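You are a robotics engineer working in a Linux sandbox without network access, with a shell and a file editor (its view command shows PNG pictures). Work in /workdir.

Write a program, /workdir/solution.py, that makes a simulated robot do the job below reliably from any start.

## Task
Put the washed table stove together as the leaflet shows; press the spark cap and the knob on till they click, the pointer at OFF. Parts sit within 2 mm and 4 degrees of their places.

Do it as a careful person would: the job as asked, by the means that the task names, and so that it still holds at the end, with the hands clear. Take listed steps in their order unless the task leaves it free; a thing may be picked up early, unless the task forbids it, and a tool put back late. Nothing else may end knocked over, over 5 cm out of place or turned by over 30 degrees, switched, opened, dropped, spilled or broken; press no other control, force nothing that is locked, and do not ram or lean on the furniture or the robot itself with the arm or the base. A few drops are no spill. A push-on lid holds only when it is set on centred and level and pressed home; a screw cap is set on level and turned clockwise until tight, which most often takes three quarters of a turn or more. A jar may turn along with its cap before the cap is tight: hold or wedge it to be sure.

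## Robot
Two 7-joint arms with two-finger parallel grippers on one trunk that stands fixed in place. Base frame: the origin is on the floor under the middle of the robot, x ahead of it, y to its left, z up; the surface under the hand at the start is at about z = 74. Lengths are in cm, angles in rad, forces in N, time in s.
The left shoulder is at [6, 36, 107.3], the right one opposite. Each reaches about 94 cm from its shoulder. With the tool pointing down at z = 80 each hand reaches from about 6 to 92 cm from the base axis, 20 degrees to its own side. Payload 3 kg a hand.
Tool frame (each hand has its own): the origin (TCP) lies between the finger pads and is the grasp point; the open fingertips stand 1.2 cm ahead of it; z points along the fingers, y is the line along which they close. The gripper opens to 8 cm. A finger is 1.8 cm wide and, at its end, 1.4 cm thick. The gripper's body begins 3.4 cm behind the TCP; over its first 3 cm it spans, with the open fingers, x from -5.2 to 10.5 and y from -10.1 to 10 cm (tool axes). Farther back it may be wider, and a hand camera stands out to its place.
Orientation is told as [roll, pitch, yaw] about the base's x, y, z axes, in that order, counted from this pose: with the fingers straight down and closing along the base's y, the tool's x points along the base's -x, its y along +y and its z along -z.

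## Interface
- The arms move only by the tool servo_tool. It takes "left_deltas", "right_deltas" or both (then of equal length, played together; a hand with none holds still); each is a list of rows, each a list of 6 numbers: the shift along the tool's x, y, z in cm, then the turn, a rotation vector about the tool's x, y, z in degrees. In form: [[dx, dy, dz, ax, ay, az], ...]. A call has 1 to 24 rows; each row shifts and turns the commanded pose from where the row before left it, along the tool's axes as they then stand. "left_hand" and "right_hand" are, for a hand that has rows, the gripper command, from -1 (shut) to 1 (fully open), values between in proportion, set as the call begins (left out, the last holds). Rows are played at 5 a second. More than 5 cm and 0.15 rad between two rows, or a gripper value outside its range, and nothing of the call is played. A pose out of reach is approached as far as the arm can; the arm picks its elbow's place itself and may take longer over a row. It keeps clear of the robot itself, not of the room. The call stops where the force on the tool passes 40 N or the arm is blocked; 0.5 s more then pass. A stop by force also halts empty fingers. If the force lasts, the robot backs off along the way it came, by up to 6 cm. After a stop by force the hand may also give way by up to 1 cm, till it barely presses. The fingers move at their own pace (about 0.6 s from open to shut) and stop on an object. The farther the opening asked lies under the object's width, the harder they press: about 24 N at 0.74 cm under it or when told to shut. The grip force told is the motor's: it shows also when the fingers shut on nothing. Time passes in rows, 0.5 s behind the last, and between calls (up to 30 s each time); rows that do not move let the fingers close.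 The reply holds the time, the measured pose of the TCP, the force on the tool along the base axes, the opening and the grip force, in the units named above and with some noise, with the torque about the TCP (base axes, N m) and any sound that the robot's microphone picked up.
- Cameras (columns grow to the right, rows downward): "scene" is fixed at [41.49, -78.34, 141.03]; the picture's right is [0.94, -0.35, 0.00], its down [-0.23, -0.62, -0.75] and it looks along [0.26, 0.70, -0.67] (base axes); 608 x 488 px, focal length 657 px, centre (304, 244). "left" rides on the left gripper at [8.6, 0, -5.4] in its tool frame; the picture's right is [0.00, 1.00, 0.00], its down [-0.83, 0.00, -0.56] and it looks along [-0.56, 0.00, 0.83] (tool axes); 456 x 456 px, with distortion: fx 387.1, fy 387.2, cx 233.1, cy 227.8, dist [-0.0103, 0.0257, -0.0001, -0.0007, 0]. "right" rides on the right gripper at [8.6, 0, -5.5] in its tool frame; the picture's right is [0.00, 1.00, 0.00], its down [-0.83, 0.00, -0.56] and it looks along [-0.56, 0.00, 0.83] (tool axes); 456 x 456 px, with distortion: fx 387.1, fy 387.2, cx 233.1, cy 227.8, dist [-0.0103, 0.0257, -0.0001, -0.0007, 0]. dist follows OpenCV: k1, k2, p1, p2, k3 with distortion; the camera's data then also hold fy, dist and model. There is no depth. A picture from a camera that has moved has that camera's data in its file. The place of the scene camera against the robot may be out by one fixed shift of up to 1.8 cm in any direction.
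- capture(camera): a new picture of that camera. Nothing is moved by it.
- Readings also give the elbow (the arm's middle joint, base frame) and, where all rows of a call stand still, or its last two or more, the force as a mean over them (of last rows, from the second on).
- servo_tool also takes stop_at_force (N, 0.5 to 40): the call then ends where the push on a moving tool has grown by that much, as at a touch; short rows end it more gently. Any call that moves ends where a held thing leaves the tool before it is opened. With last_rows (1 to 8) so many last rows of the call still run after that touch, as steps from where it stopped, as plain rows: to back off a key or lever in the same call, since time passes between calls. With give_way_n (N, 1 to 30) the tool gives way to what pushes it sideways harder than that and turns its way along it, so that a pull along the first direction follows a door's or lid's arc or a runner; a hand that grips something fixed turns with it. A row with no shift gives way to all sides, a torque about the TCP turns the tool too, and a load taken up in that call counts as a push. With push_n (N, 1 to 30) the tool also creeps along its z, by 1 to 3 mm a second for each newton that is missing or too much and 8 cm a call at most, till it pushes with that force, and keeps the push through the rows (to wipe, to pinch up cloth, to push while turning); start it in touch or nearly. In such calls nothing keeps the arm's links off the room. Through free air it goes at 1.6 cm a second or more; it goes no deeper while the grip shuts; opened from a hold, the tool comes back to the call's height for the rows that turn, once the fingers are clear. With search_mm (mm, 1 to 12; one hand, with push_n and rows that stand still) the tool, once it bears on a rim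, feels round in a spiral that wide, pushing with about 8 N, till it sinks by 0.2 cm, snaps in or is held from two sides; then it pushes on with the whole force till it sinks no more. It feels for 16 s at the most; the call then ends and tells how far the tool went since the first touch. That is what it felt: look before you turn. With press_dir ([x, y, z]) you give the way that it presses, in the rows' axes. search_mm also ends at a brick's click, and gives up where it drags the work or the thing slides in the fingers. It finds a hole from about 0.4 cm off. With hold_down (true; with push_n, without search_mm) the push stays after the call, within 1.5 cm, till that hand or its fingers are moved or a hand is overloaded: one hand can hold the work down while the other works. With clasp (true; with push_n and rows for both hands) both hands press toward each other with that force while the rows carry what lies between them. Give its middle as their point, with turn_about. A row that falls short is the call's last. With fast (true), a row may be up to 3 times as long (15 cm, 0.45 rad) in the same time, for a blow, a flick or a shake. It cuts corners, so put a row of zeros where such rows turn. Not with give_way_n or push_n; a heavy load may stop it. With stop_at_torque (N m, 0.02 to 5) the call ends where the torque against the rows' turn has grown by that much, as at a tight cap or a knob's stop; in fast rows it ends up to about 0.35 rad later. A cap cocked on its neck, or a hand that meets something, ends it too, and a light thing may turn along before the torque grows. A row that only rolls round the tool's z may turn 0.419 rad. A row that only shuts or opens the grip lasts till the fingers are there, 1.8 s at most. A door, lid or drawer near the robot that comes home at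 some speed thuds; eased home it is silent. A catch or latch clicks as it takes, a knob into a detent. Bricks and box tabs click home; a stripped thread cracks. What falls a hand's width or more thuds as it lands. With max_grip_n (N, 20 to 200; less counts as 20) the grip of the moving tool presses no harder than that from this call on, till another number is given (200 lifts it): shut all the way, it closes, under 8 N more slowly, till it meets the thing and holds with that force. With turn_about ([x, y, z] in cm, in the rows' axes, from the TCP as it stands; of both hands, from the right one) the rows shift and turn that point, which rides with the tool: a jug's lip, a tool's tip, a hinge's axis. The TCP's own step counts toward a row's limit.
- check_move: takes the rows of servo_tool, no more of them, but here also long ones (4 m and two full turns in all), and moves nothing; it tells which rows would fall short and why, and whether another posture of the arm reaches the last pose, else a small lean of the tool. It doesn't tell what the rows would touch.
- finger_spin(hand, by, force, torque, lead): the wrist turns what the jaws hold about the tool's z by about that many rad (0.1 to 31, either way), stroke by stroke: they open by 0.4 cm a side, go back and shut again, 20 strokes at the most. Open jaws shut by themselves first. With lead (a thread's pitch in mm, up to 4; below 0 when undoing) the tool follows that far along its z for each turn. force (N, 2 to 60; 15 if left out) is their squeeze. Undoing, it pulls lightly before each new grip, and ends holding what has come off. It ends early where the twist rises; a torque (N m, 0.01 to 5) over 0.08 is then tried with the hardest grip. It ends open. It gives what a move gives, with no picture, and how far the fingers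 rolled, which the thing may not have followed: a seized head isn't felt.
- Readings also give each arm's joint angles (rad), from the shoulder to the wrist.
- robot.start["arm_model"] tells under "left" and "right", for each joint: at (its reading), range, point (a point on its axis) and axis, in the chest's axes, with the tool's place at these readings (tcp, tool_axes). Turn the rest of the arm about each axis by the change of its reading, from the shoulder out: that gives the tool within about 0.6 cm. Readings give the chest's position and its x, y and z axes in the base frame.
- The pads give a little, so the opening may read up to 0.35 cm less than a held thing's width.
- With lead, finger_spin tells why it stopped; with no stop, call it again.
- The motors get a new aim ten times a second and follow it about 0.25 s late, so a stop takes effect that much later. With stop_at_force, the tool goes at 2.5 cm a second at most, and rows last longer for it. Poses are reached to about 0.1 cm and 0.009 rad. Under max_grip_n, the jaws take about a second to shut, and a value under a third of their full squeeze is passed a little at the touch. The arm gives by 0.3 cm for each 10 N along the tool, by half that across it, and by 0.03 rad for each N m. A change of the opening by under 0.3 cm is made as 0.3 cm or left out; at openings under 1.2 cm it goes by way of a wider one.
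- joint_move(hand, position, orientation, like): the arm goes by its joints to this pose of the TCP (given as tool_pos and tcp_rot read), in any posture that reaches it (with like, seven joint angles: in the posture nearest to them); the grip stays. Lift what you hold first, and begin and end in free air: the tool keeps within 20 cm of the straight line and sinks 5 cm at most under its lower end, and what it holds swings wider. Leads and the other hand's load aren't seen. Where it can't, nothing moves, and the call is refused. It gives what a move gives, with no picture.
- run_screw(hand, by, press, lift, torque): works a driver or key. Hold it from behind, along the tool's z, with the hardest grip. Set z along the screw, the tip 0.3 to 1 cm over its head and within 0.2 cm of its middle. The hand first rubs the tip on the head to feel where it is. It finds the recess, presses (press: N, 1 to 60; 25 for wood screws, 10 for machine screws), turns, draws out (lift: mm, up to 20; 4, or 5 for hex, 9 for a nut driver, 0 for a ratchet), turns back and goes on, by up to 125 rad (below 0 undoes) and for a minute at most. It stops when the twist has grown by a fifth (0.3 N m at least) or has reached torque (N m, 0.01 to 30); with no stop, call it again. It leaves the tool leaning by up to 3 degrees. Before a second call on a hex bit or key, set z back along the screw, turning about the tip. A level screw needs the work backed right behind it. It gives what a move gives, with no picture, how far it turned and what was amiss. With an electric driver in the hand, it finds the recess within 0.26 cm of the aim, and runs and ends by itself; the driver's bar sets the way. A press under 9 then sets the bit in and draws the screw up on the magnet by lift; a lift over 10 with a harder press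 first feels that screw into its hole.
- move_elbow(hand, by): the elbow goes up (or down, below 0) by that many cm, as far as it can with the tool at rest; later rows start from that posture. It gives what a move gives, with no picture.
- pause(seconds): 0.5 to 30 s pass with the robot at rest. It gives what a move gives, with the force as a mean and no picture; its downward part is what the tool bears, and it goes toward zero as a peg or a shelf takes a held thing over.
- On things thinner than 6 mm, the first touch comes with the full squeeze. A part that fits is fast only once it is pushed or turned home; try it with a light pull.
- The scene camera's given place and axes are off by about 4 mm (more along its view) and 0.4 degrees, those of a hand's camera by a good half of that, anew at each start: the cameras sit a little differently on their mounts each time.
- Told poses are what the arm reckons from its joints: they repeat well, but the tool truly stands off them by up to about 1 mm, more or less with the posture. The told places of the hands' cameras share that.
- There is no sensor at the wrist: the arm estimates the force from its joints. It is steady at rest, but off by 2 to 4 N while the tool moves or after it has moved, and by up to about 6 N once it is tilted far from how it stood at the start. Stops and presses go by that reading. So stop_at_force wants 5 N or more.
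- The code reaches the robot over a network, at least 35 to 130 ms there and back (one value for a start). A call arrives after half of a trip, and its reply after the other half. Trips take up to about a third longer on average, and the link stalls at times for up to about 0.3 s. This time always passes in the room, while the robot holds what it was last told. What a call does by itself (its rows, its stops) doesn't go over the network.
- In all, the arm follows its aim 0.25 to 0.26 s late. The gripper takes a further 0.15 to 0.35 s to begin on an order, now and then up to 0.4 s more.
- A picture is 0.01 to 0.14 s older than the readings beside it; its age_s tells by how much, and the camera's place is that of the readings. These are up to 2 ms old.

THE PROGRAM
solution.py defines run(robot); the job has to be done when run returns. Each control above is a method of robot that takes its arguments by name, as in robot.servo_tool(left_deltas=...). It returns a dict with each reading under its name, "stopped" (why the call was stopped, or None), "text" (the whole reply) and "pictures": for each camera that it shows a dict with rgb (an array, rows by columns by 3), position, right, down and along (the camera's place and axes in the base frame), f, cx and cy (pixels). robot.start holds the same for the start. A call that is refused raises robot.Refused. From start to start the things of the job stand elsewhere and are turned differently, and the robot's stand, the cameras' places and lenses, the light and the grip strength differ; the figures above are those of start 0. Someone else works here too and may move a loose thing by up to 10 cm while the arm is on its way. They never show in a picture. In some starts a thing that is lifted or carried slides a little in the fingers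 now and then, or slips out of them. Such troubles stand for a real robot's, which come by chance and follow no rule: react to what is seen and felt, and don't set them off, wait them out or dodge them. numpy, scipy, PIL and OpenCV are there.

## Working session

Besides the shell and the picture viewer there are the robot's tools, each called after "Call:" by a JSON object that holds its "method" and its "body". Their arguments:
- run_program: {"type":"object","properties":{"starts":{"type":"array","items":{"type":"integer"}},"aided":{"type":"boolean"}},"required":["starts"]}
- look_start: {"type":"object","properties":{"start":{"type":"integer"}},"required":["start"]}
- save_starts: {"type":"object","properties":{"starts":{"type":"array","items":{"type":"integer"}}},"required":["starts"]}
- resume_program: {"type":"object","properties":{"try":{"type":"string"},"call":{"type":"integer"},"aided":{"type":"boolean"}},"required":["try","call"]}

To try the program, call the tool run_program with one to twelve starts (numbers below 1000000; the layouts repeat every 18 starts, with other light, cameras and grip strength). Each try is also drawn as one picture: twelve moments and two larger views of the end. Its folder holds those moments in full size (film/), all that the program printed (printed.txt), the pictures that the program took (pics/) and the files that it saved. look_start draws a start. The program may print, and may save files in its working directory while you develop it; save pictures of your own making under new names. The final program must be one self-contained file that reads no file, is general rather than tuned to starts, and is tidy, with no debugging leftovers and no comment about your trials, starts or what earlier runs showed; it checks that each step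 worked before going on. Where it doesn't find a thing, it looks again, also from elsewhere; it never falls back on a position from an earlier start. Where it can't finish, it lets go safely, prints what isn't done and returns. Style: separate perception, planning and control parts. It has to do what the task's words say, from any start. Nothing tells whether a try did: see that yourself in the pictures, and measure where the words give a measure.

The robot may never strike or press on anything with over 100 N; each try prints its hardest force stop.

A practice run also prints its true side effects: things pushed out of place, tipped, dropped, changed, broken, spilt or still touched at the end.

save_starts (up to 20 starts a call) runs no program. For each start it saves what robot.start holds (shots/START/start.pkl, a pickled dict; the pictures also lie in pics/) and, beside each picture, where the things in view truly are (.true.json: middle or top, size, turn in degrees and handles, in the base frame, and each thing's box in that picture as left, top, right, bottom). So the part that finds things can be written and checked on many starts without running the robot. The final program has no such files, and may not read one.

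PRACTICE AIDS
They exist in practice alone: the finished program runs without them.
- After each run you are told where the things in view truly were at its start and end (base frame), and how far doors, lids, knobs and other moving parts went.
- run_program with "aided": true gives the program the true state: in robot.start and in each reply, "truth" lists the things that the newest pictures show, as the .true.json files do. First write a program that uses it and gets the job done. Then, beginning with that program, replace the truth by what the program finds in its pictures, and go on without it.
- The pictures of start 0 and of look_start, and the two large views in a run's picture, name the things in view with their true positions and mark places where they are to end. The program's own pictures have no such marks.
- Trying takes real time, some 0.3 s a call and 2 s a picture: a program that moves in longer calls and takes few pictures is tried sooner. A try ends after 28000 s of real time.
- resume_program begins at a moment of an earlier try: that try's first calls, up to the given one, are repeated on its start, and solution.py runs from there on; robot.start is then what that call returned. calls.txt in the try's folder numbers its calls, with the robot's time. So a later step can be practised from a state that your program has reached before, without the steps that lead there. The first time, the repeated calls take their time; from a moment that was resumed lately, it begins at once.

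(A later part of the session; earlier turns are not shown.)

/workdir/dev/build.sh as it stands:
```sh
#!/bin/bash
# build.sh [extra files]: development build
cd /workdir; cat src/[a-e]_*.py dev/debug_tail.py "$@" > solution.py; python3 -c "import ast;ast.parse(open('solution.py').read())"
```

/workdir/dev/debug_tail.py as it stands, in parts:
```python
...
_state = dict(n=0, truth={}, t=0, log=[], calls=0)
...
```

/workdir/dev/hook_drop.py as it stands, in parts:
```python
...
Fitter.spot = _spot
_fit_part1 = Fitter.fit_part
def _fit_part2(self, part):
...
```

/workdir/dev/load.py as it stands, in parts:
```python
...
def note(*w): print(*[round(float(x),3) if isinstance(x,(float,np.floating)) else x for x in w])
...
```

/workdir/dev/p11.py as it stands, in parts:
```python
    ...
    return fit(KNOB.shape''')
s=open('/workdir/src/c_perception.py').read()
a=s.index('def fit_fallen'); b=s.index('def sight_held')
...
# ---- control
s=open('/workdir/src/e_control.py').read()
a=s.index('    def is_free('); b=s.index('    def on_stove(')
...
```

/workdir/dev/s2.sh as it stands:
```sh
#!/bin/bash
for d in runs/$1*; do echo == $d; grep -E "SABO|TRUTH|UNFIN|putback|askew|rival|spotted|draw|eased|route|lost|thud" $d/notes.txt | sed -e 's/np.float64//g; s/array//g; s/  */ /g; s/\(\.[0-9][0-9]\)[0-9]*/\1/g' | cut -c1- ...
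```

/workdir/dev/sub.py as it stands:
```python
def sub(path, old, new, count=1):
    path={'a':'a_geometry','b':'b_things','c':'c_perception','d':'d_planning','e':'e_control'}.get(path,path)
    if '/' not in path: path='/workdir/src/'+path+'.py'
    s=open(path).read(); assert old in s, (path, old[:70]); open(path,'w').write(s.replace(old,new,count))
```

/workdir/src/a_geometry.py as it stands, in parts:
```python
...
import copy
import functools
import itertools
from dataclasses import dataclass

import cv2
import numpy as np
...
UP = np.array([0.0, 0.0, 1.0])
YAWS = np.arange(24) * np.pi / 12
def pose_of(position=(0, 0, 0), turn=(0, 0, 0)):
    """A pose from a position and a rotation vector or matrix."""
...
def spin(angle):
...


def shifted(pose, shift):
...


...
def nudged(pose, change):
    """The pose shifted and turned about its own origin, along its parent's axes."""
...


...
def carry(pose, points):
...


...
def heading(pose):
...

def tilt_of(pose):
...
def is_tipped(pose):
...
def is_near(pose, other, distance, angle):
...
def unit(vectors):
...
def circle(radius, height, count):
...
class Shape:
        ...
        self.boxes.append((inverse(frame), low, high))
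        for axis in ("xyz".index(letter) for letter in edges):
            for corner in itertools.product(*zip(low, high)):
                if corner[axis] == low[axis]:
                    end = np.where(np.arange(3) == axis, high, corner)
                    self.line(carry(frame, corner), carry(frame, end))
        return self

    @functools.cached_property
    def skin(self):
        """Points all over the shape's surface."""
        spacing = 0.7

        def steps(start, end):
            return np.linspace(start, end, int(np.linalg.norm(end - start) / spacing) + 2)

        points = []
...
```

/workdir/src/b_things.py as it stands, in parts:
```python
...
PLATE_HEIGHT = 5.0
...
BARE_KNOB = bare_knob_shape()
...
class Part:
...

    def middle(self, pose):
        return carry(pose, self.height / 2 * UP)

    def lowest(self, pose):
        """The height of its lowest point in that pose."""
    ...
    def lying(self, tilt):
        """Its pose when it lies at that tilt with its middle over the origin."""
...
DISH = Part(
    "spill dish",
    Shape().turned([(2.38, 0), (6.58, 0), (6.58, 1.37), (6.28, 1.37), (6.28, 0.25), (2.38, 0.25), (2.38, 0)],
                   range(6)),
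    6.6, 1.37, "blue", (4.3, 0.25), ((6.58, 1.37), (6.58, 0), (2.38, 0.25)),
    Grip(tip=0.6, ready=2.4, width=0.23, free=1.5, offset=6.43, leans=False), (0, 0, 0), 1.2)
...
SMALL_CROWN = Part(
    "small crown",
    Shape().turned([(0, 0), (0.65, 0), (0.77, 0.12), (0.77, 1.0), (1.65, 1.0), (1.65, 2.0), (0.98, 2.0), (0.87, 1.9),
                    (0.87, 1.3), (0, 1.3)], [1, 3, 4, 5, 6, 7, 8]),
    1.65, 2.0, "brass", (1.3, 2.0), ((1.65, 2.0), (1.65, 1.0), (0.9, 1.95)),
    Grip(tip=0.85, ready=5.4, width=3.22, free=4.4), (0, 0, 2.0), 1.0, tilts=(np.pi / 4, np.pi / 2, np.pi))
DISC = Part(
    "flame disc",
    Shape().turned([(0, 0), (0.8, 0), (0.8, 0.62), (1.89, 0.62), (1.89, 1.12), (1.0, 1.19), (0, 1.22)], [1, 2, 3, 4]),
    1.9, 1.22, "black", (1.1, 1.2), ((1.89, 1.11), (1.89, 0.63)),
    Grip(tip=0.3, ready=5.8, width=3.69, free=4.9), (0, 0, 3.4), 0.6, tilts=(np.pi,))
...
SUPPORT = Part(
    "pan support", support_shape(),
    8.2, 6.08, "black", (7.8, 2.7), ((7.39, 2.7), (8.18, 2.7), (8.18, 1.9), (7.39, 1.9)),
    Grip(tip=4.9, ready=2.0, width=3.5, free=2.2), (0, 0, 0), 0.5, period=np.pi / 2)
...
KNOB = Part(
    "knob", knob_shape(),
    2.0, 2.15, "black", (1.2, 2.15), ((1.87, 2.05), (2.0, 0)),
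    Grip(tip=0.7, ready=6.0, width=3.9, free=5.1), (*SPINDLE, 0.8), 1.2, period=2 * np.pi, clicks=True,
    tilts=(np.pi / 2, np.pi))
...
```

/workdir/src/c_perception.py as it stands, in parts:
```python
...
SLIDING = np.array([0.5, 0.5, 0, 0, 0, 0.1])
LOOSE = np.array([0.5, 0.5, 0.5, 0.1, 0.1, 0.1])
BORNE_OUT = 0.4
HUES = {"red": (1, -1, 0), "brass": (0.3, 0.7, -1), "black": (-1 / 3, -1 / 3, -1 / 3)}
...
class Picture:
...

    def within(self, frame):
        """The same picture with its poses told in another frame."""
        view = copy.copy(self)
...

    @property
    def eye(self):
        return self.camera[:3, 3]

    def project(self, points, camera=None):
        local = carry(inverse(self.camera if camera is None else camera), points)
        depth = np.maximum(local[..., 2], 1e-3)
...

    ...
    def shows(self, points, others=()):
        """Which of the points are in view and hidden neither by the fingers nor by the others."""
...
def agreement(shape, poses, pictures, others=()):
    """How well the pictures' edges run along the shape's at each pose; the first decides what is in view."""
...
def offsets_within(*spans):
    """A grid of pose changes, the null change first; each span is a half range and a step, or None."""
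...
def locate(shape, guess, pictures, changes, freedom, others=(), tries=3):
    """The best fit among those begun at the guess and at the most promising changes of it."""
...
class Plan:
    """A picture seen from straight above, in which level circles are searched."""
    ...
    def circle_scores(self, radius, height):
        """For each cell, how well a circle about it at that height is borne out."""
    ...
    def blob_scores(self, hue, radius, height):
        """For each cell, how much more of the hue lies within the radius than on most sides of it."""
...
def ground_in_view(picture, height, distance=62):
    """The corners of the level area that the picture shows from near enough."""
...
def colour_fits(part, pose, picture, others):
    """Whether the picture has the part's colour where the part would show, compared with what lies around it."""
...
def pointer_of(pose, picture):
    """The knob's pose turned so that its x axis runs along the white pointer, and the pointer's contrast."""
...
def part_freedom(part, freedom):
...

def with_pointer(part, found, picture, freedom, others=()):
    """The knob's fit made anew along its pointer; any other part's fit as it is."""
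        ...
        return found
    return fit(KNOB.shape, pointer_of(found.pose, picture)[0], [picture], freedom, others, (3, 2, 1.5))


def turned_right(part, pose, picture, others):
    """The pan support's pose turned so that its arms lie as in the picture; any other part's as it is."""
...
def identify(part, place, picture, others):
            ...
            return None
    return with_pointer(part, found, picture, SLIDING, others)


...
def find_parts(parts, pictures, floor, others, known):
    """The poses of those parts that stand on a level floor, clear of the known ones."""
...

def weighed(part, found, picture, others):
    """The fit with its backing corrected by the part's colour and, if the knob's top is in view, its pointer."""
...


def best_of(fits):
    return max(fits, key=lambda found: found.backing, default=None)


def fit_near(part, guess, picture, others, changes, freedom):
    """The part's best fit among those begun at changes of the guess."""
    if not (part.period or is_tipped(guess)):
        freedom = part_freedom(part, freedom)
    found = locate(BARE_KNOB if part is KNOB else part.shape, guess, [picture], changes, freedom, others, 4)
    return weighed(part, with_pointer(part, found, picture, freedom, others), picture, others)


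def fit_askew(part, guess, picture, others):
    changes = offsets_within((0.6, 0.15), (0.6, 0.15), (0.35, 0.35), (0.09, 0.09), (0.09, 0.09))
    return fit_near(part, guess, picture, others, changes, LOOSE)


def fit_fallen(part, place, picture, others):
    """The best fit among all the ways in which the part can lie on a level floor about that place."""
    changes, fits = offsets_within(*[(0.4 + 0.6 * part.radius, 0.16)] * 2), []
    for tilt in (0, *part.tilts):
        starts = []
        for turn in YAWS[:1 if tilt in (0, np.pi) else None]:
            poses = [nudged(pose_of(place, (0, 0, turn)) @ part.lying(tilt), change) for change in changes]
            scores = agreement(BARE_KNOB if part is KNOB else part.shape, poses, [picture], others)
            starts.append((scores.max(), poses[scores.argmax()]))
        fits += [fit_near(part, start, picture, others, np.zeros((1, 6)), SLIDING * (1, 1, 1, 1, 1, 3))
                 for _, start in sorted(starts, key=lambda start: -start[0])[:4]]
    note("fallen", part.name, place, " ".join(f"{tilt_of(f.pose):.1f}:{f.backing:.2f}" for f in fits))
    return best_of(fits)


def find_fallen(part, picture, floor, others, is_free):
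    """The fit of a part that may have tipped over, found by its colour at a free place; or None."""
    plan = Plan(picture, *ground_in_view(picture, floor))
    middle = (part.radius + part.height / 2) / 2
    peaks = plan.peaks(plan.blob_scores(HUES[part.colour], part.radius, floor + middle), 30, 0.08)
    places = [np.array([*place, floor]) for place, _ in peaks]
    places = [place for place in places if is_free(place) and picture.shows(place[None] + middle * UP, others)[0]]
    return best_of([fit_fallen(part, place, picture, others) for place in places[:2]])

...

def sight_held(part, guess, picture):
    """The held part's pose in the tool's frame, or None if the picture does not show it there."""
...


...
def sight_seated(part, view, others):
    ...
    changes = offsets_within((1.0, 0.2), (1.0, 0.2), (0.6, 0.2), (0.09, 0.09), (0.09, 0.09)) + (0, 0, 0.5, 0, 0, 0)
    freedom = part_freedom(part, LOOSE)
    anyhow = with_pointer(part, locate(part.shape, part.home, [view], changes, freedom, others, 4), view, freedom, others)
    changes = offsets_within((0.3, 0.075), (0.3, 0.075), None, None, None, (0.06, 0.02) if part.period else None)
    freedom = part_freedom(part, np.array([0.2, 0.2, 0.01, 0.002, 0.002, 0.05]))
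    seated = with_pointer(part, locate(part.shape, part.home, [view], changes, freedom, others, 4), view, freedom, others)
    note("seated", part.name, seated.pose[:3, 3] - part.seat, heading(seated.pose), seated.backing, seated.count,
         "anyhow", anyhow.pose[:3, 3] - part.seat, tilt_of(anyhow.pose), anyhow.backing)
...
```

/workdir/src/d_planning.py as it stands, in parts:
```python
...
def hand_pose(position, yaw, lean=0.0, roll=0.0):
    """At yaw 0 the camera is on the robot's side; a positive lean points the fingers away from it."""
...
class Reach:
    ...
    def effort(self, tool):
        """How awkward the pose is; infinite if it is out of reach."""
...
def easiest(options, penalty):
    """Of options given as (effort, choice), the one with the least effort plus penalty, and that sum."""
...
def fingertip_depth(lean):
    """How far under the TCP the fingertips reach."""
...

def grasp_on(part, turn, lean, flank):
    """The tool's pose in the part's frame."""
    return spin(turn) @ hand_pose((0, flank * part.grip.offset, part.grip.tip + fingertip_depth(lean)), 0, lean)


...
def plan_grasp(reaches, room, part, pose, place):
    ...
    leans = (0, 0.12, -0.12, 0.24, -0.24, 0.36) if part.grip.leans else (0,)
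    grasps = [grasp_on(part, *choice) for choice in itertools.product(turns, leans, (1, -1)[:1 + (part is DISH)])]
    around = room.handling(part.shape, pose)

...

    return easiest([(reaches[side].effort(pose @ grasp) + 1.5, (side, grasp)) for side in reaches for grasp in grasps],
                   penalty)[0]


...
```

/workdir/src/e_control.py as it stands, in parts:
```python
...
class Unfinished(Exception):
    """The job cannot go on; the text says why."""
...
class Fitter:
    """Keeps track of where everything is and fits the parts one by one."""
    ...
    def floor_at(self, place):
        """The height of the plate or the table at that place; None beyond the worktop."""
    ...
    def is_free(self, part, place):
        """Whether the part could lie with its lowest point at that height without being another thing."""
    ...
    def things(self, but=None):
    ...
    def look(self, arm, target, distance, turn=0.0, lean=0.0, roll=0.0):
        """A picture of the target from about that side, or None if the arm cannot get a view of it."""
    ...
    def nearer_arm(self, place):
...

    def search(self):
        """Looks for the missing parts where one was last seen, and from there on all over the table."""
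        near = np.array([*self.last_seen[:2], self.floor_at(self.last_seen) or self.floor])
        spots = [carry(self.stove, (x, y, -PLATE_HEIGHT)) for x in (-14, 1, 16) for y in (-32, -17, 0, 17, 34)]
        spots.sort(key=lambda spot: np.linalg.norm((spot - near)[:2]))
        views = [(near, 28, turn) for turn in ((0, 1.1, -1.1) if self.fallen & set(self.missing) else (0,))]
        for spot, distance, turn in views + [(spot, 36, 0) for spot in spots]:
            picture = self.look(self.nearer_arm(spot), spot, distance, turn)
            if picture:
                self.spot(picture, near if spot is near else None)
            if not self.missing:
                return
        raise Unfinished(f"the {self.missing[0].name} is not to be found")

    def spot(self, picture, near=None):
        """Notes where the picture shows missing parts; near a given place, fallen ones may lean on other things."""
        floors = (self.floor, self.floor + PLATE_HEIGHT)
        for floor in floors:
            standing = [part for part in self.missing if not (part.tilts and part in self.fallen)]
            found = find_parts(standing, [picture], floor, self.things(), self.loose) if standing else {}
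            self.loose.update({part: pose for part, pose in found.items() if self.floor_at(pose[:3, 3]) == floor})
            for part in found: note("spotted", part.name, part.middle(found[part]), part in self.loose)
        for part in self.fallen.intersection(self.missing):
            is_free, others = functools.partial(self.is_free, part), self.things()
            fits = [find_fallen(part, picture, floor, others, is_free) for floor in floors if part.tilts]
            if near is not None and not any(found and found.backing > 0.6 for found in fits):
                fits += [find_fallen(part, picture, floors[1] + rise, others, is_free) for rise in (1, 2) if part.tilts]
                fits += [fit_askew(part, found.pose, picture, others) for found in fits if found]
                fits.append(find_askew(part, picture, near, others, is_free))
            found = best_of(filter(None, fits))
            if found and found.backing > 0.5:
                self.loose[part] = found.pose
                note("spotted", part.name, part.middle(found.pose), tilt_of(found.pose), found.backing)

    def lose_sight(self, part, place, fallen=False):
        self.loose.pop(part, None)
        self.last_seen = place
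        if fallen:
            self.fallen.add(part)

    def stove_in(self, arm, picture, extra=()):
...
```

View /workdir/dev/m1.png

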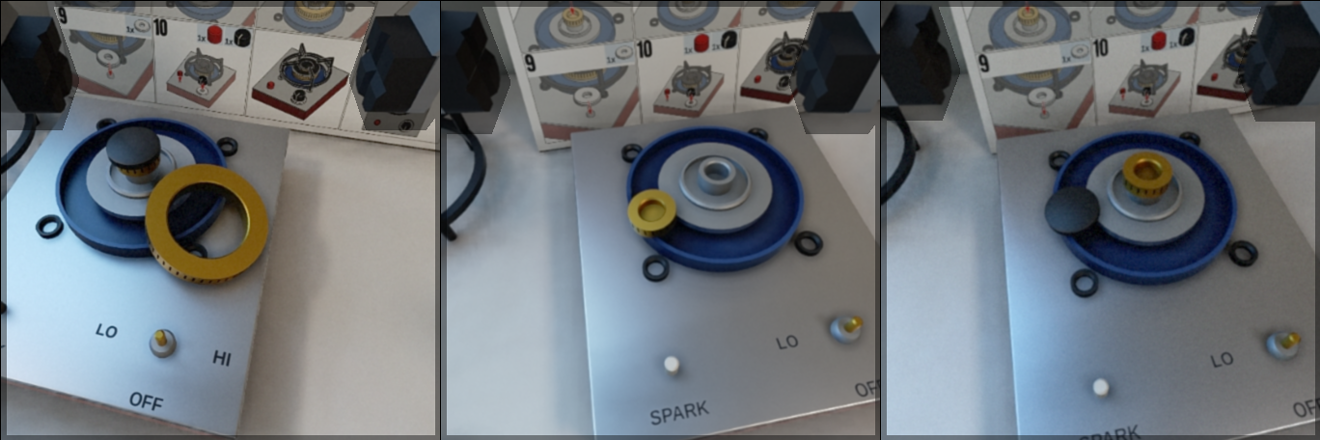

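```bash
cd /workdir/dev; cat > p12.py <<'E'
from sub import sub
s=open('/workdir/src/c_perception.py').read()
a=s.index('def weighed'); b=s.index('def sight_held')
s=s[:a]+'''def best_of(fits):
    return max(fits, key=lambda found: found.backing, default=None)


def fit_near(part, guess, pictures, others, freedom, changes=np.zeros((1, 6))):
    """The part's best fit near the guess. Its colour and the knob's pointer count toward the backing."""
    if not is_tipped(guess):
        freedom = part_freedom(part, freedom)
    found = locate(part.bare_shape, guess, pictures, changes, freedom, others, 4)
    found = with_pointer(part, found, pictures, freedom, others)
    if not any(colour_fits(part, found.pose, picture, others) for picture in pictures):
        found.backing *= 0.6
    for picture in pictures:
        if part is KNOB and unit(picture.eye - part.middle(found.pose)) @ found.pose[:3, 2] > 0.35:
            found.backing += (0.12 if pointer_of(found.pose, picture)[1] > 0.25 else -0.2) / len(pictures)
    return found


def fit_askew(part, guess, pictures, others):
    """The part's fit however it leans and however far along the first camera's line of sight it lies."""
    ray = unit(pictures[0].eye - part.middle(guess))
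    poses = [shifted(guess, length * ray) for length in (0, *np.arange(-0.9, 3.1, 0.15))]
    guess = poses[agreement(part.bare_shape, poses, pictures[1:] or pictures, others).argmax()]
    changes = offsets_within((0.45, 0.15), (0.45, 0.15), (0.3, 0.3), (0.18, 0.09), (0.18, 0.09))
    found = fit_near(part, guess, pictures, others, LOOSE, changes)
    found.backing -= 0.05  # the more freely a shape moves, the more easily it fits
    return found


def fit_fallen(part, place, picture, others):
    """The best fit among all the ways in which the part can lie on a level floor about that place."""
    changes, fits = offsets_within(*[(0.4 + 0.6 * part.radius, 0.16)] * 2), []
    for tilt in (0, *part.tilts):
        starts = []
        for turn in YAWS[:1 if tilt in (0, np.pi) else None]:
            poses = [nudged(pose_of(place, (0, 0, turn)) @ part.lying(tilt), change) for change in changes]
            scores = agreement(part.bare_shape, poses, [picture], others)
            starts.append((scores.max(), poses[scores.argmax()]))
        starts.sort(key=lambda start: -start[0])
        fits += [fit_near(part, start, [picture], others, ROLLING) for _, start in starts[:4]]
    return best_of(fits)


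def fits_on_floor(part, picture, floor, others, is_free):
    """Fits of the part at free places on a level floor; one that can tip over is looked for by its colour, too."""
    fits = [fit_near(part, pose, [picture], others, SLIDING)
            for pose in find_parts([part], [picture], floor, others, {}).values() if is_free(pose[:3, 3])]
    if part.tilts:
        plan = Plan(picture, *ground_in_view(picture, floor))
        middle = (part.radius + part.height / 2) / 2
        peaks = plan.peaks(plan.blob_scores(HUES[part.colour], part.radius, floor + middle), 30, 0.08)
        places = [np.array([*place, floor]) for place, _ in peaks]
        places = [place for place in places if is_free(place) and picture.shows(place[None] + middle * UP, others)[0]]
        fits += [fit_fallen(part, place, picture, others) for place in places[:2]]
    return fits


def leaning_guesses(part, pictures, near, others, is_free):
    """The likeliest poses of a part that leans on other things, within a hand's width of that place."""
    step, size, starts = 0.14 if part.radius > 2.5 else 0.21, part.radius + 8, []
    tilts = np.vstack([circle(ring * step, 0, max(6 * ring, 1)) for ring in range(round(0.42 / step) + 1)])
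    for tilt in tilts:
        plan = Plan(pictures[0].within(pose_of(near, tilt)), (-size, -size), (size, size))
        for level in np.arange(-1.5, 5.6, 0.5):
            scores = np.mean([plan.circle_scores(radius, level + height) for radius, height in part.rims], axis=0)
            starts += [(score, pose_of(near, tilt) @ pose_of((*place, level)))
                       for place, score in plan.peaks(scores, 3, 0.12)]
    starts = [(score, pose) for score, pose in sorted(starts, key=lambda start: -start[0])
              if is_free(np.array([*pose[:2, 3], part.lowest(pose)]))]
    guesses = []
    for _, pose in starts[:40 if part is SUPPORT else 500]:
        pose = turned_right(part, pose, pictures[0], others)
        if colour_fits(part, pose, pictures[0], others):
            poses = [shifted(pose, length * unit(pictures[0].eye - pose[:3, 3])) for length in (0, -0.2, 0.2)]
            guesses.append((agreement(part.bare_shape, poses, pictures, others).max(), pose))
    distinct = []
    for _, pose in sorted(guesses, key=lambda guess: -guess[0]):
        if not any(is_near(pose, other, 1.0, 0.25) for other in distinct):
            distinct.append(pose)
    return distinct[:4]


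def find_dropped(part, pictures, near, floors, others, is_free):
    """The pose of a part that fell near that place, from pictures taken from several sides; or None."""
    def free(fits):
        return [found for found in fits if is_free(np.array([*found.pose[:2, 3], part.lowest(found.pose)]))]

    fits = []
    for first, floor in itertools.product(pictures, floors):
        views = [first] + [picture for picture in pictures if picture is not first]
        for seen in fits_on_floor(part, first, floor, others, is_free):
            if seen.backing > 0.35:
                fits.append(fit_near(part, seen.pose, views, others, ROLLING))
                fits += free([fit_askew(part, seen.pose, views, others)])
    if not any(found.backing > 0.6 for found in fits):
        fits += free([fit_askew(part, guess, pictures, others)
                      for guess in leaning_guesses(part, pictures, near, others, is_free)])
    note("dropped", part.name, " ".join(f"{part.middle(f.pose)} {tilt_of(f.pose):.2f}:{f.backing:.2f}"
                                        for f in sorted(fits, key=lambda f: -f.backing)[:3]), len(fits))
    found = best_of(fits)
    return found.pose if found and found.backing > 0.45 else None


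def sight_loose(part, guess, picture, others, fallen):
    """The part's pose in a near picture, if it lies within a finger's width of the guess; else None."""
    turns = (0.06, 0.02) if part is SUPPORT else (0.15, 0.15) if is_tipped(guess) else None
    changes = offsets_within((1.2, 0.15), (1.2, 0.15), None, None, None, turns)
    found = fit_near(part, guess, [picture], others, SLIDING + (0, 0, 0.04, 0, 0, 0), changes)
    note("standing", part.name, found.pose[:3, 3], heading(found.pose), found.backing, found.count)
    if fallen:
        rivals = [fit_askew(part, found.pose, [picture], others)]
        if part.tilts:
            rivals.append(fit_fallen(part, np.array([*part.middle(guess)[:2], part.lowest(guess)]), picture, others))
        if best_of(rivals).backing > found.backing + 0.06:
            found = best_of(rivals)
            note("rival", found.pose[:3, 3], tilt_of(found.pose), found.backing)
    return found.pose if found.backing > BORNE_OUT else None


'''+s[b:]
open('/workdir/src/c_perception.py','w').write(s)
sub('c','''LOOSE = np''','''ROLLING = np.array([0.5, 0.5, 0, 0, 0, 0.3])
LOOSE = np''')
sub('c','''def with_pointer(part, found, picture, freedom, others=()):''','''def with_pointer(part, found, pictures, freedom, others):''')
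sub('c','''pointer_of(found.pose, picture)[0], [picture], freedom, others, (3, 2, 1.5))''','''pointer_of(found.pose, pictures[0])[0], pictures, freedom, others, (3, 2, 1.5))''')
sub('c','with_pointer(part, found, picture, SLIDING, others)','with_pointer(part, found, [picture], SLIDING, others)')
sub('c','''    freedom = part_freedom(part, LOOSE)
    anyhow = with_pointer(part, locate(part.shape, part.home, [view], changes, freedom, others, 4), view, freedom, others)
''','''    anyhow = fit_near(part, part.home, [view], others, LOOSE, changes)
''')
sub('c','''    freedom = part_freedom(part, np.array([0.2, 0.2, 0.01, 0.002, 0.002, 0.05]))
    seated = with_pointer(part, locate(part.shape, part.home, [view], changes, freedom, others, 4), view, freedom, others)
''','''    seated = fit_near(part, part.home, [view], others, np.array([0.2, 0.2, 0.01, 0.002, 0.002, 0.05]), changes)
''')
sub('b','''    def middle(self, pose):''','''    @property
    def bare_shape(self):
        """Its shape without what shows how it is turned about its axis, if it is round otherwise."""
        return BARE_KNOB if self is KNOB else self.shape

    def middle(self, pose):''')
s=open('/workdir/src/e_control.py').read()
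a=s.index('    def search('); b=s.index('    def lose_sight(')
s=s[:a]+'''    def search(self):
        """Looks for the missing parts where one was last seen, and from there on all over the table."""
        near = np.array([*self.last_seen[:2], self.floor_at(self.last_seen) or self.floor])
        self.search_fallen(near)
        spots = [carry(self.stove, (x, y, -PLATE_HEIGHT)) for x in (-14, 1, 16) for y in (-32, -17, 0, 17, 34)]
        spots.sort(key=lambda spot: np.linalg.norm((spot - near)[:2]))
        for spot, distance in [(near, 28)] + [(spot, 36) for spot in spots]:
            picture = self.missing and self.look(self.nearer_arm(spot), spot, distance)
            if picture:
                self.spot(picture)
        self.search_fallen(self.stove[:3, 3])
        if self.missing:
            raise Unfinished(f"the {self.missing[0].name} is not to be found")

    def search_fallen(self, near):
        """Looks from several sides for parts that fell near that place."""
        pictures = []
        for turn in (0.5, -0.5, 1.3, -1.3):
            parts = [part for part in self.missing if part in self.fallen]
            picture = parts and self.look(self.nearer_arm(near), near, 27, turn, -0.15)
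            pictures = [picture] + pictures[:1] if picture else pictures
            for part in parts if picture and len(pictures) > 1 else ():
                pose = find_dropped(part, pictures, near, self.floors, self.things(), partial(self.is_free, part))
                if pose is not None:
                    self.loose[part] = pose

    def spot(self, picture):
        """Notes where the picture shows missing parts, on the table or on the stove's plate."""
        for floor in self.floors:
            standing = [part for part in self.missing if not (part.tilts and part in self.fallen)]
            found = find_parts(standing, [picture], floor, self.things(), self.loose) if standing else {}
            self.loose.update({part: pose for part, pose in found.items() if self.floor_at(pose[:3, 3]) == floor})
            for part in found: note("spotted", part.name, part.middle(found[part]), part in self.loose)
            for part in [part for part in self.missing if part not in standing]:
                found = best_of(fits_on_floor(part, picture, floor, self.things(), partial(self.is_free, part)))
                if found and found.backing > 0.55:
                    self.loose[part] = found.pose
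                    note("spotted", part.name, part.middle(found.pose), tilt_of(found.pose), found.backing)

'''+s[b:]
open('/workdir/src/e_control.py','w').write(s)
sub('e','''    @property
    def missing(self):''','''    @property
    def floors(self):
        return self.floor, self.floor + PLATE_HEIGHT

    @property
    def missing(self):''')
sub('a','import functools\n','')
sub('a','from dataclasses import dataclass\n','from dataclasses import dataclass\nfrom functools import cached_property, partial\n')
sub('a','@functools.cached_property','@cached_property')
sub('d','''def grasp_on(part, turn, lean, flank):
    """The tool's pose in the part's frame."""
    return spin(turn) @ hand_pose((0, flank * part.grip.offset, part.grip.tip + fingertip_depth(lean)), 0, lean)''',
'''def grasp_on(part, turn, lean, flank, rise):
    """The tool's pose in the part's frame."""
    return spin(turn) @ hand_pose((0, flank * part.grip.offset, part.grip.tip + rise + fingertip_depth(lean)), 0, lean)''')
sub('d','''    grasps = [grasp_on(part, *choice) for choice in itertools.product(turns, leans, (1, -1)[:1 + (part is DISH)])]
''','''    flanks = (1, -1) if part.grip.offset else (1,)
    rises = (0, part.height - part.grip.tip - 0.45) if part.tilts else (0,)
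    grasps = [(grasp_on(part, *choice), choice[-1]) for choice in itertools.product(turns, leans, flanks, rises)]
''')
sub('d','''    return easiest([(reaches[side].effort(pose @ grasp) + 1.5, (side, grasp)) for side in reaches for grasp in grasps],
                   penalty)[0]''','''    return easiest([(reaches[side].effort(pose @ grasp) + 1.5 + 30 * rise, (side, grasp))
                    for side in reaches for grasp, rise in grasps], penalty)[0]''')
E
python3 p12.py
python3 - <<'E'
s=open('/workdir/dev/hook_drop.py').read()
a=s.index('_spot0'); b=s.index('_fit_part1')
s=s[:a]+'''_search0 = Fitter.search
def _search(self):
    before = self.missing; t = _time.process_time()
    try: _search0(self)
    finally:
        for part in before:
            T = [t for n, t in _state['truth'].items() if n.split()[-1] == part.name.split()[-1] and ('small' in n) == (part in (SMALL_CROWN, DISC))]
            note("TRUTH", part.name, T and (T[0]['centre'], T[0].get('tilt')), 'got', part in self.loose and (part.middle(self.loose[part]), round(np.degrees(tilt_of(self.loose[part])))), round(_time.process_time() - t, 1))
Fitter.search = _search
'''+s[b:]
open('/workdir/dev/hook_drop.py','w').write(s)
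E
sed -i 's/askew|/askew|dropped|/' s2.sh; cd ..; grep -A8 "c97 p24" runs/025_start7/notes.txt | cut -c1-200; bash dev/build.sh dev/hook_drop.py; python3 -c "import solution"
```

```text
[232s c97 p24] standing burner body [66.906 -1.907 79.062] 0.0 0.491 431
[232s c97 p24] rival [66.969 -1.715 79.128] 0.083 0.845
[238s c101 p24] grip burner body [0.01  0.026 0.077] 2.52
[240s c103 p25] held burner body [-0.068  0.016  3.479] [ 0.001 -0.003  0.   ] 0.218 273 slid [-0.515 -0.012  3.792] [ 0.005 -0.124 -0.   ] 0.254
[247s c107 p25] putback burner body [ 59.741 -15.112  77.588] (array([0.   , 0.034, 0.   ]), np.float64(0.0)) [ 0.019 -0.048  0.012]
[250s c109 p25] faults burner body {'not fitted'}
[268s c114 p26] spotted burner body [ 59.738 -14.96   75.464] True
[268s c114 p26] TRUTH burner body ([59.7, -15.0, 75.4], 0) near [ 59.72  -15.13   74.004] 0.2
[268s c114 p26] faults burner body {'not fitted'}
[268s c114 p26] plan burner body left (array([0., 0., 0.]), np.float64(-0.5235987755982991))
```

Call:
{"method": "run_program", "body": {"starts": [4,5,7], "aided": true}}

```text
start 4: the program ran to its end; ended at 1175 s after 483 calls; force stops 0; side effects: none; picture: runs/026_start4/film.png
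truly, at the start (base frame, cm): blue spill dish middle [73.1, -19.9, 74.7], turned -90.0 degrees; burner body middle [57.1, -16.7, 75.4], turned 157.0 degrees; small brass crown middle [60.2, 37.1, 75.0], turned 60.0 degrees; small flame disc middle [58.8, 15.9, 74.6], turned -95.0 degrees; large brass crown middle [58.6, -32.1, 74.7], turned 151.0 degrees; black flame ring middle [56.5, 28.5, 74.5], turned 89.0 degrees; pan support middle [74.9, 23.4, 77.0], turned -90.0 degrees; chrome bezel middle [72.0, -39.5, 74.3], turned -84.0 degrees; stove knob middle [81.8, -32.7, 75.1], turned -34.0 degrees; red spark cap middle [76.3, 34.9, 74.8], turned -112.0 degrees; table stove middle [68.5, 1.0, 77.5], turned -90.0 degrees; stove leaflet middle [91.8, -4.5, 88.7], turned -89.0 degrees; steel katori bowl middle [47.8, -53.5, 75.4], turned 90.0 degrees; coconut cham-cham middle [61.8, -57.2, 75.5], turned -180.0 degrees; sweets plate middle [61.8, -60.0, 74.8], turned 90.0 degrees; press handle middle [59.8, 49.3, 74.8], turned -180.0 degrees
truly, at the end (base frame, cm): blue spill dish middle [71.1, 0.8, 79.7], turned -90.0 degrees; burner body middle [71.1, 0.7, 80.5], turned 152.0 degrees; small brass crown middle [71.1, 0.7, 82.0], turned 119.0 degrees; small flame disc middle [71.2, 0.7, 83.6], turned -108.0 degrees; large brass crown middle [71.1, 0.7, 81.4], turned 134.0 degrees; black flame ring middle [71.1, 0.7, 82.1], turned 77.0 degrees; pan support middle [70.4, 12.9, 79.5], turned -90.0 degrees; chrome bezel middle [72.0, -39.5, 74.3], turned -84.0 degrees; stove knob middle [81.8, -32.7, 75.1], turned -34.0 degrees; red spark cap middle [76.3, 34.9, 74.8], turned -112.0 degrees; steel katori bowl middle [47.8, -53.5, 75.4], turned 90.0 degrees;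 table stove middle [68.7, 0.7, 77.5], turned -90.0 degrees; steel katori bowl middle [47.8, -64.5, 75.4], turned 90.0 degrees; coconut cham-cham middle [61.8, -57.2, 75.5], turned -180.0 degrees; stove leaflet middle [91.8, -4.5, 88.7], turned -89.0 degrees; sweets plate middle [61.8, -60.0, 74.8], turned 90.0 degrees
Stopped: the pan support is not to be found
Not done: pan support (not fitted); bezel (not fitted); spark cap (not fitted); knob (not fitted)

start 5: the program ran to its end; ended at 111 s after 53 calls; force stops 0; side effects: none; picture: runs/026_start5/film.png
truly, at the start (base frame, cm): blue spill dish middle [62.7, -10.3, 74.7], turned -89.0 degrees; burner body middle [47.8, -10.9, 75.4], turned -17.0 degrees; small brass crown middle [52.1, 31.5, 75.0], turned 126.0 degrees; small flame disc middle [46.0, 31.4, 74.6], turned 101.0 degrees; large brass crown middle [47.5, -24.4, 74.7], turned -124.0 degrees; black flame ring middle [47.5, 41.9, 74.5], turned -173.0 degrees; pan support middle [70.3, 38.2, 77.0], turned -95.0 degrees; chrome bezel middle [58.7, -23.5, 74.3], turned -109.0 degrees; stove knob middle [71.4, -22.2, 75.1], turned -74.0 degrees; red spark cap middle [58.4, 43.4, 74.8], turned -33.0 degrees; table stove middle [58.5, 11.0, 77.5], turned -90.0 degrees; stove leaflet middle [80.3, 4.7, 88.7], turned -88.0 degrees; press handle middle [49.8, 59.3, 74.8], turned -180.0 degrees; coconut cham-cham middle [51.8, -47.2, 75.5], turned -180.0 degrees; sweets plate middle [51.8, -50.0, 74.8], turned 90.0 degrees; steel katori bowl middle [37.8, -43.5, 75.4], turned 90.0 degrees
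truly, at the end (base frame, cm): blue spill dish middle [62.7, -10.3, 74.7], turned -89.0 degrees; burner body middle [47.8, -10.9, 75.4], turned -17.0 degrees; small brass crown middle [52.1, 31.5, 75.0], turned 126.0 degrees; small flame disc middle [46.0, 31.4, 74.6], turned 101.0 degrees; large brass crown middle [47.5, -24.4, 74.7], turned -124.0 degrees; black flame ring middle [47.5, 41.9, 74.5], turned -173.0 degrees; pan support middle [70.3, 38.2, 77.0], turned -95.0 degrees; chrome bezel middle [58.7, -23.5, 74.3], turned -109.0 degrees; stove knob middle [71.4, -22.2, 75.1], turned -74.0 degrees; red spark cap middle [58.4, 43.4, 74.8], turned -33.0 degrees; stove leaflet middle [80.3, 4.7, 88.7], turned -88.0 degrees; table stove middle [58.5, 11.0, 77.5], turned -90.0 degrees; coconut cham-cham middle [51.8, -47.2, 75.5], turned -180.0 degrees; press handle middle [49.8, 59.3, 74.8], turned -180.0 degrees; sweets plate middle [51.8, -50.0, 74.8], turned 90.0 degrees; steel katori bowl middle [37.8, -43.5, 75.4], turned 90.0 degrees
Traceback (most recent call last):
  File "solution.py", line 1938, in run
    try: _run0(robot)
         ~~~~~^^^^^^^
  File "solution.py", line 1903, in run
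    stage()
    ~~~~~^^
  File "solution.py", line 1880, in assemble
    self.fit_part(part)
    ~~~~~~~~~~~~~^^^^^^
  File "solution.py", line 1972, in _fit_part2
    try: _fit_part1(self, part)
         ~~~~~~~~~~^^^^^^^^^^^^
  File "solution.py", line 1866, in fit_part
    self.bring(part)
    ~~~~~~~~~~^^^^^^
  File "solution.py", line 1810, in bring
    seated = not tipped and self.put_on_seat(arm, part)
                            ~~~~~~~~~~~~~~~~^^^^^^^^^^^
  File "solution.py", line 1950, in _put
    tool, _ = plan_setting(arm.reach, self.room(), part, arm.load[1], self.stove @ self.release_pose(part))
                                                         ~~~~~~~~^^^
TypeError: 'NoneType' object is not subscriptable

start 7: the program ran to its end; ended at 1763 s after 603 calls; force stops 0; side effects: none; picture: runs/026_start7/film.png
truly, at the start (base frame, cm): blue spill dish middle [74.8, -16.1, 74.7], turned -91.0 degrees; burner body middle [59.7, -15.2, 75.4], turned 81.0 degrees; small brass crown middle [65.7, 26.9, 75.0], turned -97.0 degrees; small flame disc middle [67.1, 42.5, 74.6], turned 117.0 degrees; large brass crown middle [57.5, -28.1, 74.7], turned 76.0 degrees; black flame ring middle [56.0, 30.6, 74.5], turned -167.0 degrees; pan support middle [83.4, 32.8, 77.0], turned 155.0 degrees; chrome bezel middle [67.8, -31.3, 74.3], turned 105.0 degrees; stove knob middle [81.7, -29.2, 75.1], turned 51.0 degrees; red spark cap middle [56.2, 21.5, 74.8], turned 92.0 degrees; table stove middle [68.5, 6.0, 77.5], turned -90.0 degrees; stove leaflet middle [90.3, -3.0, 88.7], turned -88.0 degrees; steel katori bowl middle [47.8, -48.5, 75.4], turned 90.0 degrees
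truly, at the end (base frame, cm): blue spill dish middle [71.1, 5.9, 79.7], turned -96.0 degrees; burner body middle [71.0, 5.9, 80.5], turned 80.0 degrees; small brass crown middle [71.1, 5.9, 82.0], turned -127.0 degrees; small flame disc middle [71.0, 6.0, 83.0], turned -168.0 degrees; large brass crown middle [71.0, 6.0, 81.4], turned -8.0 degrees; black flame ring middle [70.9, 6.0, 82.1], turned -105.0 degrees; pan support middle [71.1, 5.9, 82.0], turned 90.0 degrees; chrome bezel middle [69.1, -31.3, 74.4], turned 165.0 degrees; stove knob middle [81.7, -29.2, 75.1], turned 51.0 degrees; red spark cap middle [56.2, 21.5, 74.8], turned 92.0 degrees; steel katori bowl middle [47.8, -48.5, 75.4], turned 90.0 degrees; table stove middle [68.5, 6.0, 77.5], turned -90.0 degrees; steel katori bowl middle [47.8, -59.5, 75.4], turned 90.0 degrees; coconut cham-cham middle [61.8, -52.3, 75.5], turned -180.0 degrees; sweets plate middle [61.8, -55.0, 74.8], turned 90.0 degrees; coconut cham-cham middle [61.8, -57.8, 75.5], turned -180.0 degrees
Stopped: the bezel does not go home
Not done: bezel (not fitted); spark cap (not fitted); knob (not fitted)
```

```bash
cd /workdir; grep -E "SABO|TRUTH|UNFIN|putback|rival|draw|eased|route|lost|thud|again|perched" runs/026_start4/notes.txt | sed -e 's/np.float64//g; s/array//g; s/  */ /g; s/\(\.[0-9][0-9]\)[0-9]*/\1/g' | cut -c1-130; echo; grep -E "SABO|TRUTH|UNFIN|putback|rival|draw|eased|route|lost|thud|again|perched" runs/026_start7/notes.txt | sed -e 's/np.float64//g; s/array//g; s/  */ /g; s/\(\.[0-9][0-9]\)[0-9]*/\1/g' | cut -c1-130 | head -60; tail -4 runs/026_start5/notes.txt | cut -c1-200
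```

```text
[106s c50 p16] SABOTAGE release spill dish [ 0.83 -8.26 -0. ]
[116s c56 p18] TRUTH spill dish ([71.8, -7.4, 80.0], 8) got (([71.76, -7.37, 80.15]), 8) 1.6
[161s c84 p23] SABOTAGE release burner body [-6.12 -7.81 -0. ]
[170s c90 p25] TRUTH burner body ([64.1, -9.2, 80.4], 0) got (([64.08, -9.14, 80.52]), 0) 2.9
[237s c121 p30] SABOTAGE release small crown [-0.48 1.6 -0. ]
[253s c132 p35] stove again [71.02 1.05 79.10] 0.00 0.52
[265s c139 p38] TRUTH small crown ([69.7, 6.6, 81.3], 162) got (([69.69, 6.62, 81.24]), 162) 9.1
[302s c152 p39] putback small crown [60.60 37.66 76.29] (([-0.60, 0.60, 0. ]), (0.78)) [ 0.04 -0.05 0.05]
[314s c159 p41] TRUTH small crown ([60.2, 36.8, 75.7], 90) got (([60.06, 36.9 , 75.75]), 90) 5.9
[347s c171 p42] putback small crown [59.97 37.19 75.65] (([ 0.22 , 0.82, -0. ]), (-0.26)) [-0.01 0.03 -0.03]
[359s c178 p44] TRUTH small crown ([60.5, 37.1, 75.0], 0) got (([60.34, 37.12, 75.10]), 0) 6.7
[424s c209 p49] SABOTAGE release flame disc [-5.08 6.18 -0. ]
[433s c215 p51] TRUTH flame disc ([66.2, 11.1, 79.6], 180) got (([66.22, 11.15, 78.93]), 11) 3.1
[449s c219 p52] rival [66.13 11.12 78.45] 0.13 0.69
[511s c249 p56] SABOTAGE release large crown [-2.76 -7.36 -0. ]
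[536s c257 p59] TRUTH large crown ([68.0, -13.3, 77.2], 39) got (([ 68.05, -13.20, 77.28]), 38) 30.1
[583s c269 p60] putback large crown [ 58.54 -32.05 75.62] (([0. , 0.31, 0. ]), (1.11e-16)) [0.02 0.03 0.10]
[594s c276 p62] TRUTH large crown ([58.2, -32.1, 74.7], 0) got (([ 58.22, -32.05, 74.85]), 0) 2.2
[647s c307 p66] eased large crown [ 0.09 0.11 -0. ] [ 0.11 0.12 -0.09]
[687s c321 p68] SABOTAGE release flame ring [-4.60 8.71 -0. ]
[697s c327 p70] TRUTH flame ring ([66.6, 11.0, 79.5], 0) got (([66.51, 11.10, 79.52]), 0) 1.9
[753s c361 p75] eased flame disc [-0.39 0.07 -0. ] [-0.44 0.10 0.54]
[777s c378 p78] eased flame disc [ 0.11 -0.07 -0. ] [ 0.12 -0.07 0.52]
[802s c392 p83] TRUTH pan support ([69.0, 23.9, 77.0], 0) got (([68.91, 23.94, 77.14]), 0) 0.4
[826s c402 p84] SABOTAGE release pan support [-0.85 9.20 -0. ]
[836s c408 p86] TRUTH pan support ([70.4, 12.9, 79.5], 30) got (([70.34, 12.96, 79.53]), 30) 32.4
[893s c421 p87] putback pan support [56.37 28.61 79.59] (([0. , 0.34, 0. ]), (2.22e-16)) [ 0.03 -0.02 -0.02]
[1142s c481 p111] TRUTH pan support ([70.4, 12.9, 79.5], 30) got False 179.3
[1142s c481 p111] UNFINISHED the pan support is not to be found

[112s c51 p16] SABOTAGE release spill dish [ 0.62 -3.64 -0. ]
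[122s c57 p18] TRUTH spill dish ([71.7, 2.2, 80.6], 8) got (([71.74 , 2.20, 80.70]), 8) 31.0
[211s c89 p23] SABOTAGE release burner body [-2.62 -4.87 -0. ]
[220s c95 p25] TRUTH burner body ([68.3, 2.6, 80.7], 0) got (([68.28, 2.54, 80.68]), 1) 2.8
[272s c125 p30] SABOTAGE release small crown [-0.87 3.42 -0. ]
[280s c131 p32] TRUTH small crown ([69.7, 11.5, 80.5], 7) got (([69.71, 11.50, 80.46 ]), 7) 8.0
[346s c161 p37] SABOTAGE release flame disc [-0.41 3.72 -0. ]
[355s c167 p39] TRUTH flame disc ([70.8, 11.4, 80.5], 7) got (([70.84, 11.41, 80.47]), 7) 2.0
[427s c198 p44] SABOTAGE release large crown [-2.99 -7.52 -0. ]
[437s c204 p46] TRUTH large crown ([67.9, -9.8, 74.7], 0) got (([67.92, -9.75, 74.80]), 0) 2.0
[497s c240 p50] eased large crown [-0.06 0.10 -0. ] [-0.09 0.24 -0.04]
[537s c254 p52] SABOTAGE release flame ring [-2.91 4.79 -0. ]
[546s c260 p54] TRUTH flame ring ([67.3, 13.6, 80.3], 17) got (([67.32, 13.63, 80.15]), 17) 1.5
[585s c282 p58] faults flame ring {'perched', 'off centre'}
[597s c291 p58] eased flame ring [-0.70 -0.09 -0. ] [-0.75 -0.09 0.00]
[622s c308 p61] eased flame ring [ 0.09 -0.08 -0. ] [ 0.09 -0.04 0.00]
[647s c324 p64] eased flame disc [-0.15 0.03 -0. ] [-0.14 -0.02 -0.00]
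[683s c342 p68] SABOTAGE release pan support [ 2.48 5.41 -0. ]
[726s c350 p71] TRUTH pan support ([73.0, 12.4, 83.7], 20) got (([72.94, 12.41, 83.68]), 20) 62.7
[828s c384 p76] SABOTAGE release bezel [ 1.91 -7.16 -0. ]
[907s c400 p83] TRUTH bezel ([61.1, -6.4, 83.8], 0) got (([ 61.16, -13.32, 74.37 ]), 0) 54.3
[922s c404 p84] rival [ 60.78 -13.86 74.83] 0.00 0.55
[1008s c425 p91] TRUTH bezel ([61.1, -6.4, 83.8], 0) got (([ 61.26, -13.26, 74.37 ]), 0) 51.8
[1022s c429 p92] rival [ 60.79 -13.86 74.84] 0.00 0.55
[1112s c455 p101] TRUTH bezel ([61.1, -6.4, 83.8], 0) got (([ 61.27, -13.19, 74.37 ]), 0) 49.3
[1126s c459 p102] rival [ 60.83 -13.85 74.79] 0.01 0.48
[1222s c487 p112] TRUTH bezel ([61.1, -6.4, 83.8], 0) got (([ 61.16, -13.17, 74.37 ]), 0) 53.2
[1236s c491 p113] rival [ 60.78 -13.85 74.85] 0.00 0.48
[1320s c512 p120] TRUTH bezel ([61.1, -6.4, 83.8], 0) got (([ 61.24, -13.26, 74.37 ]), 0) 50.4
[1335s c516 p121] rival [ 61.09 -13.32 74.30] 0.00 0.46
[1348s c525 p122] putback bezel [ 68.46 -31.28 75.35] (([ 0., -0., 0.]), (2.22e-16)) [0.14 0.02 0.32]
[1400s c536 p126] TRUTH bezel ([68.6, -31.3, 74.4], 179) got (([ 68.44, -31.29 , 74.73]), 3) 49.0
[1441s c549 p128] putback bezel [ 68.68 -31.26 75.40] (([ 0. , -0.06, 0. ]), (0.0)) [0.07 0.01 0.29]
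[1493s c560 p132] TRUTH bezel ([69.1, -31.3, 74.4], 180) got (([ 69.10, -31.26, 74.69]), 1) 50.1
[1572s c573 p137] TRUTH bezel ([69.1, -31.3, 74.4], 180) got (([ 69.09, -31.25, 74.72]), 3) 51.3
[1653s c586 p142] TRUTH bezel ([69.1, -31.3, 74.4], 180) got (([ 69.09, -31.23, 74.64]), 1) 51.7
[1734s c599 p147] TRUTH bezel ([69.1, -31.3, 74.4], 180) got (([ 69.07, -31.26, 74.76]), 2) 52.5
[1734s c599 p147] UNFINISHED the bezel does not go home
[102s c47 p17] standing spill dish [ 62.704 -10.3    74.002] 0.0 0.862 167
[108s c51 p17] grip spill dish [-0.024  0.     0.048] 0.32
[110s c52 p17]   reply right [ 62.68 -16.72  78.31] [-2.4, -0.6, -3.1] 0.0 stopped in row 3 (right hand): the held thing left the tool; the commanded pose is now the measured one []
[111s c53 p17] lost spill dish [ 62.67 -16.72  78.29] 0.0
```

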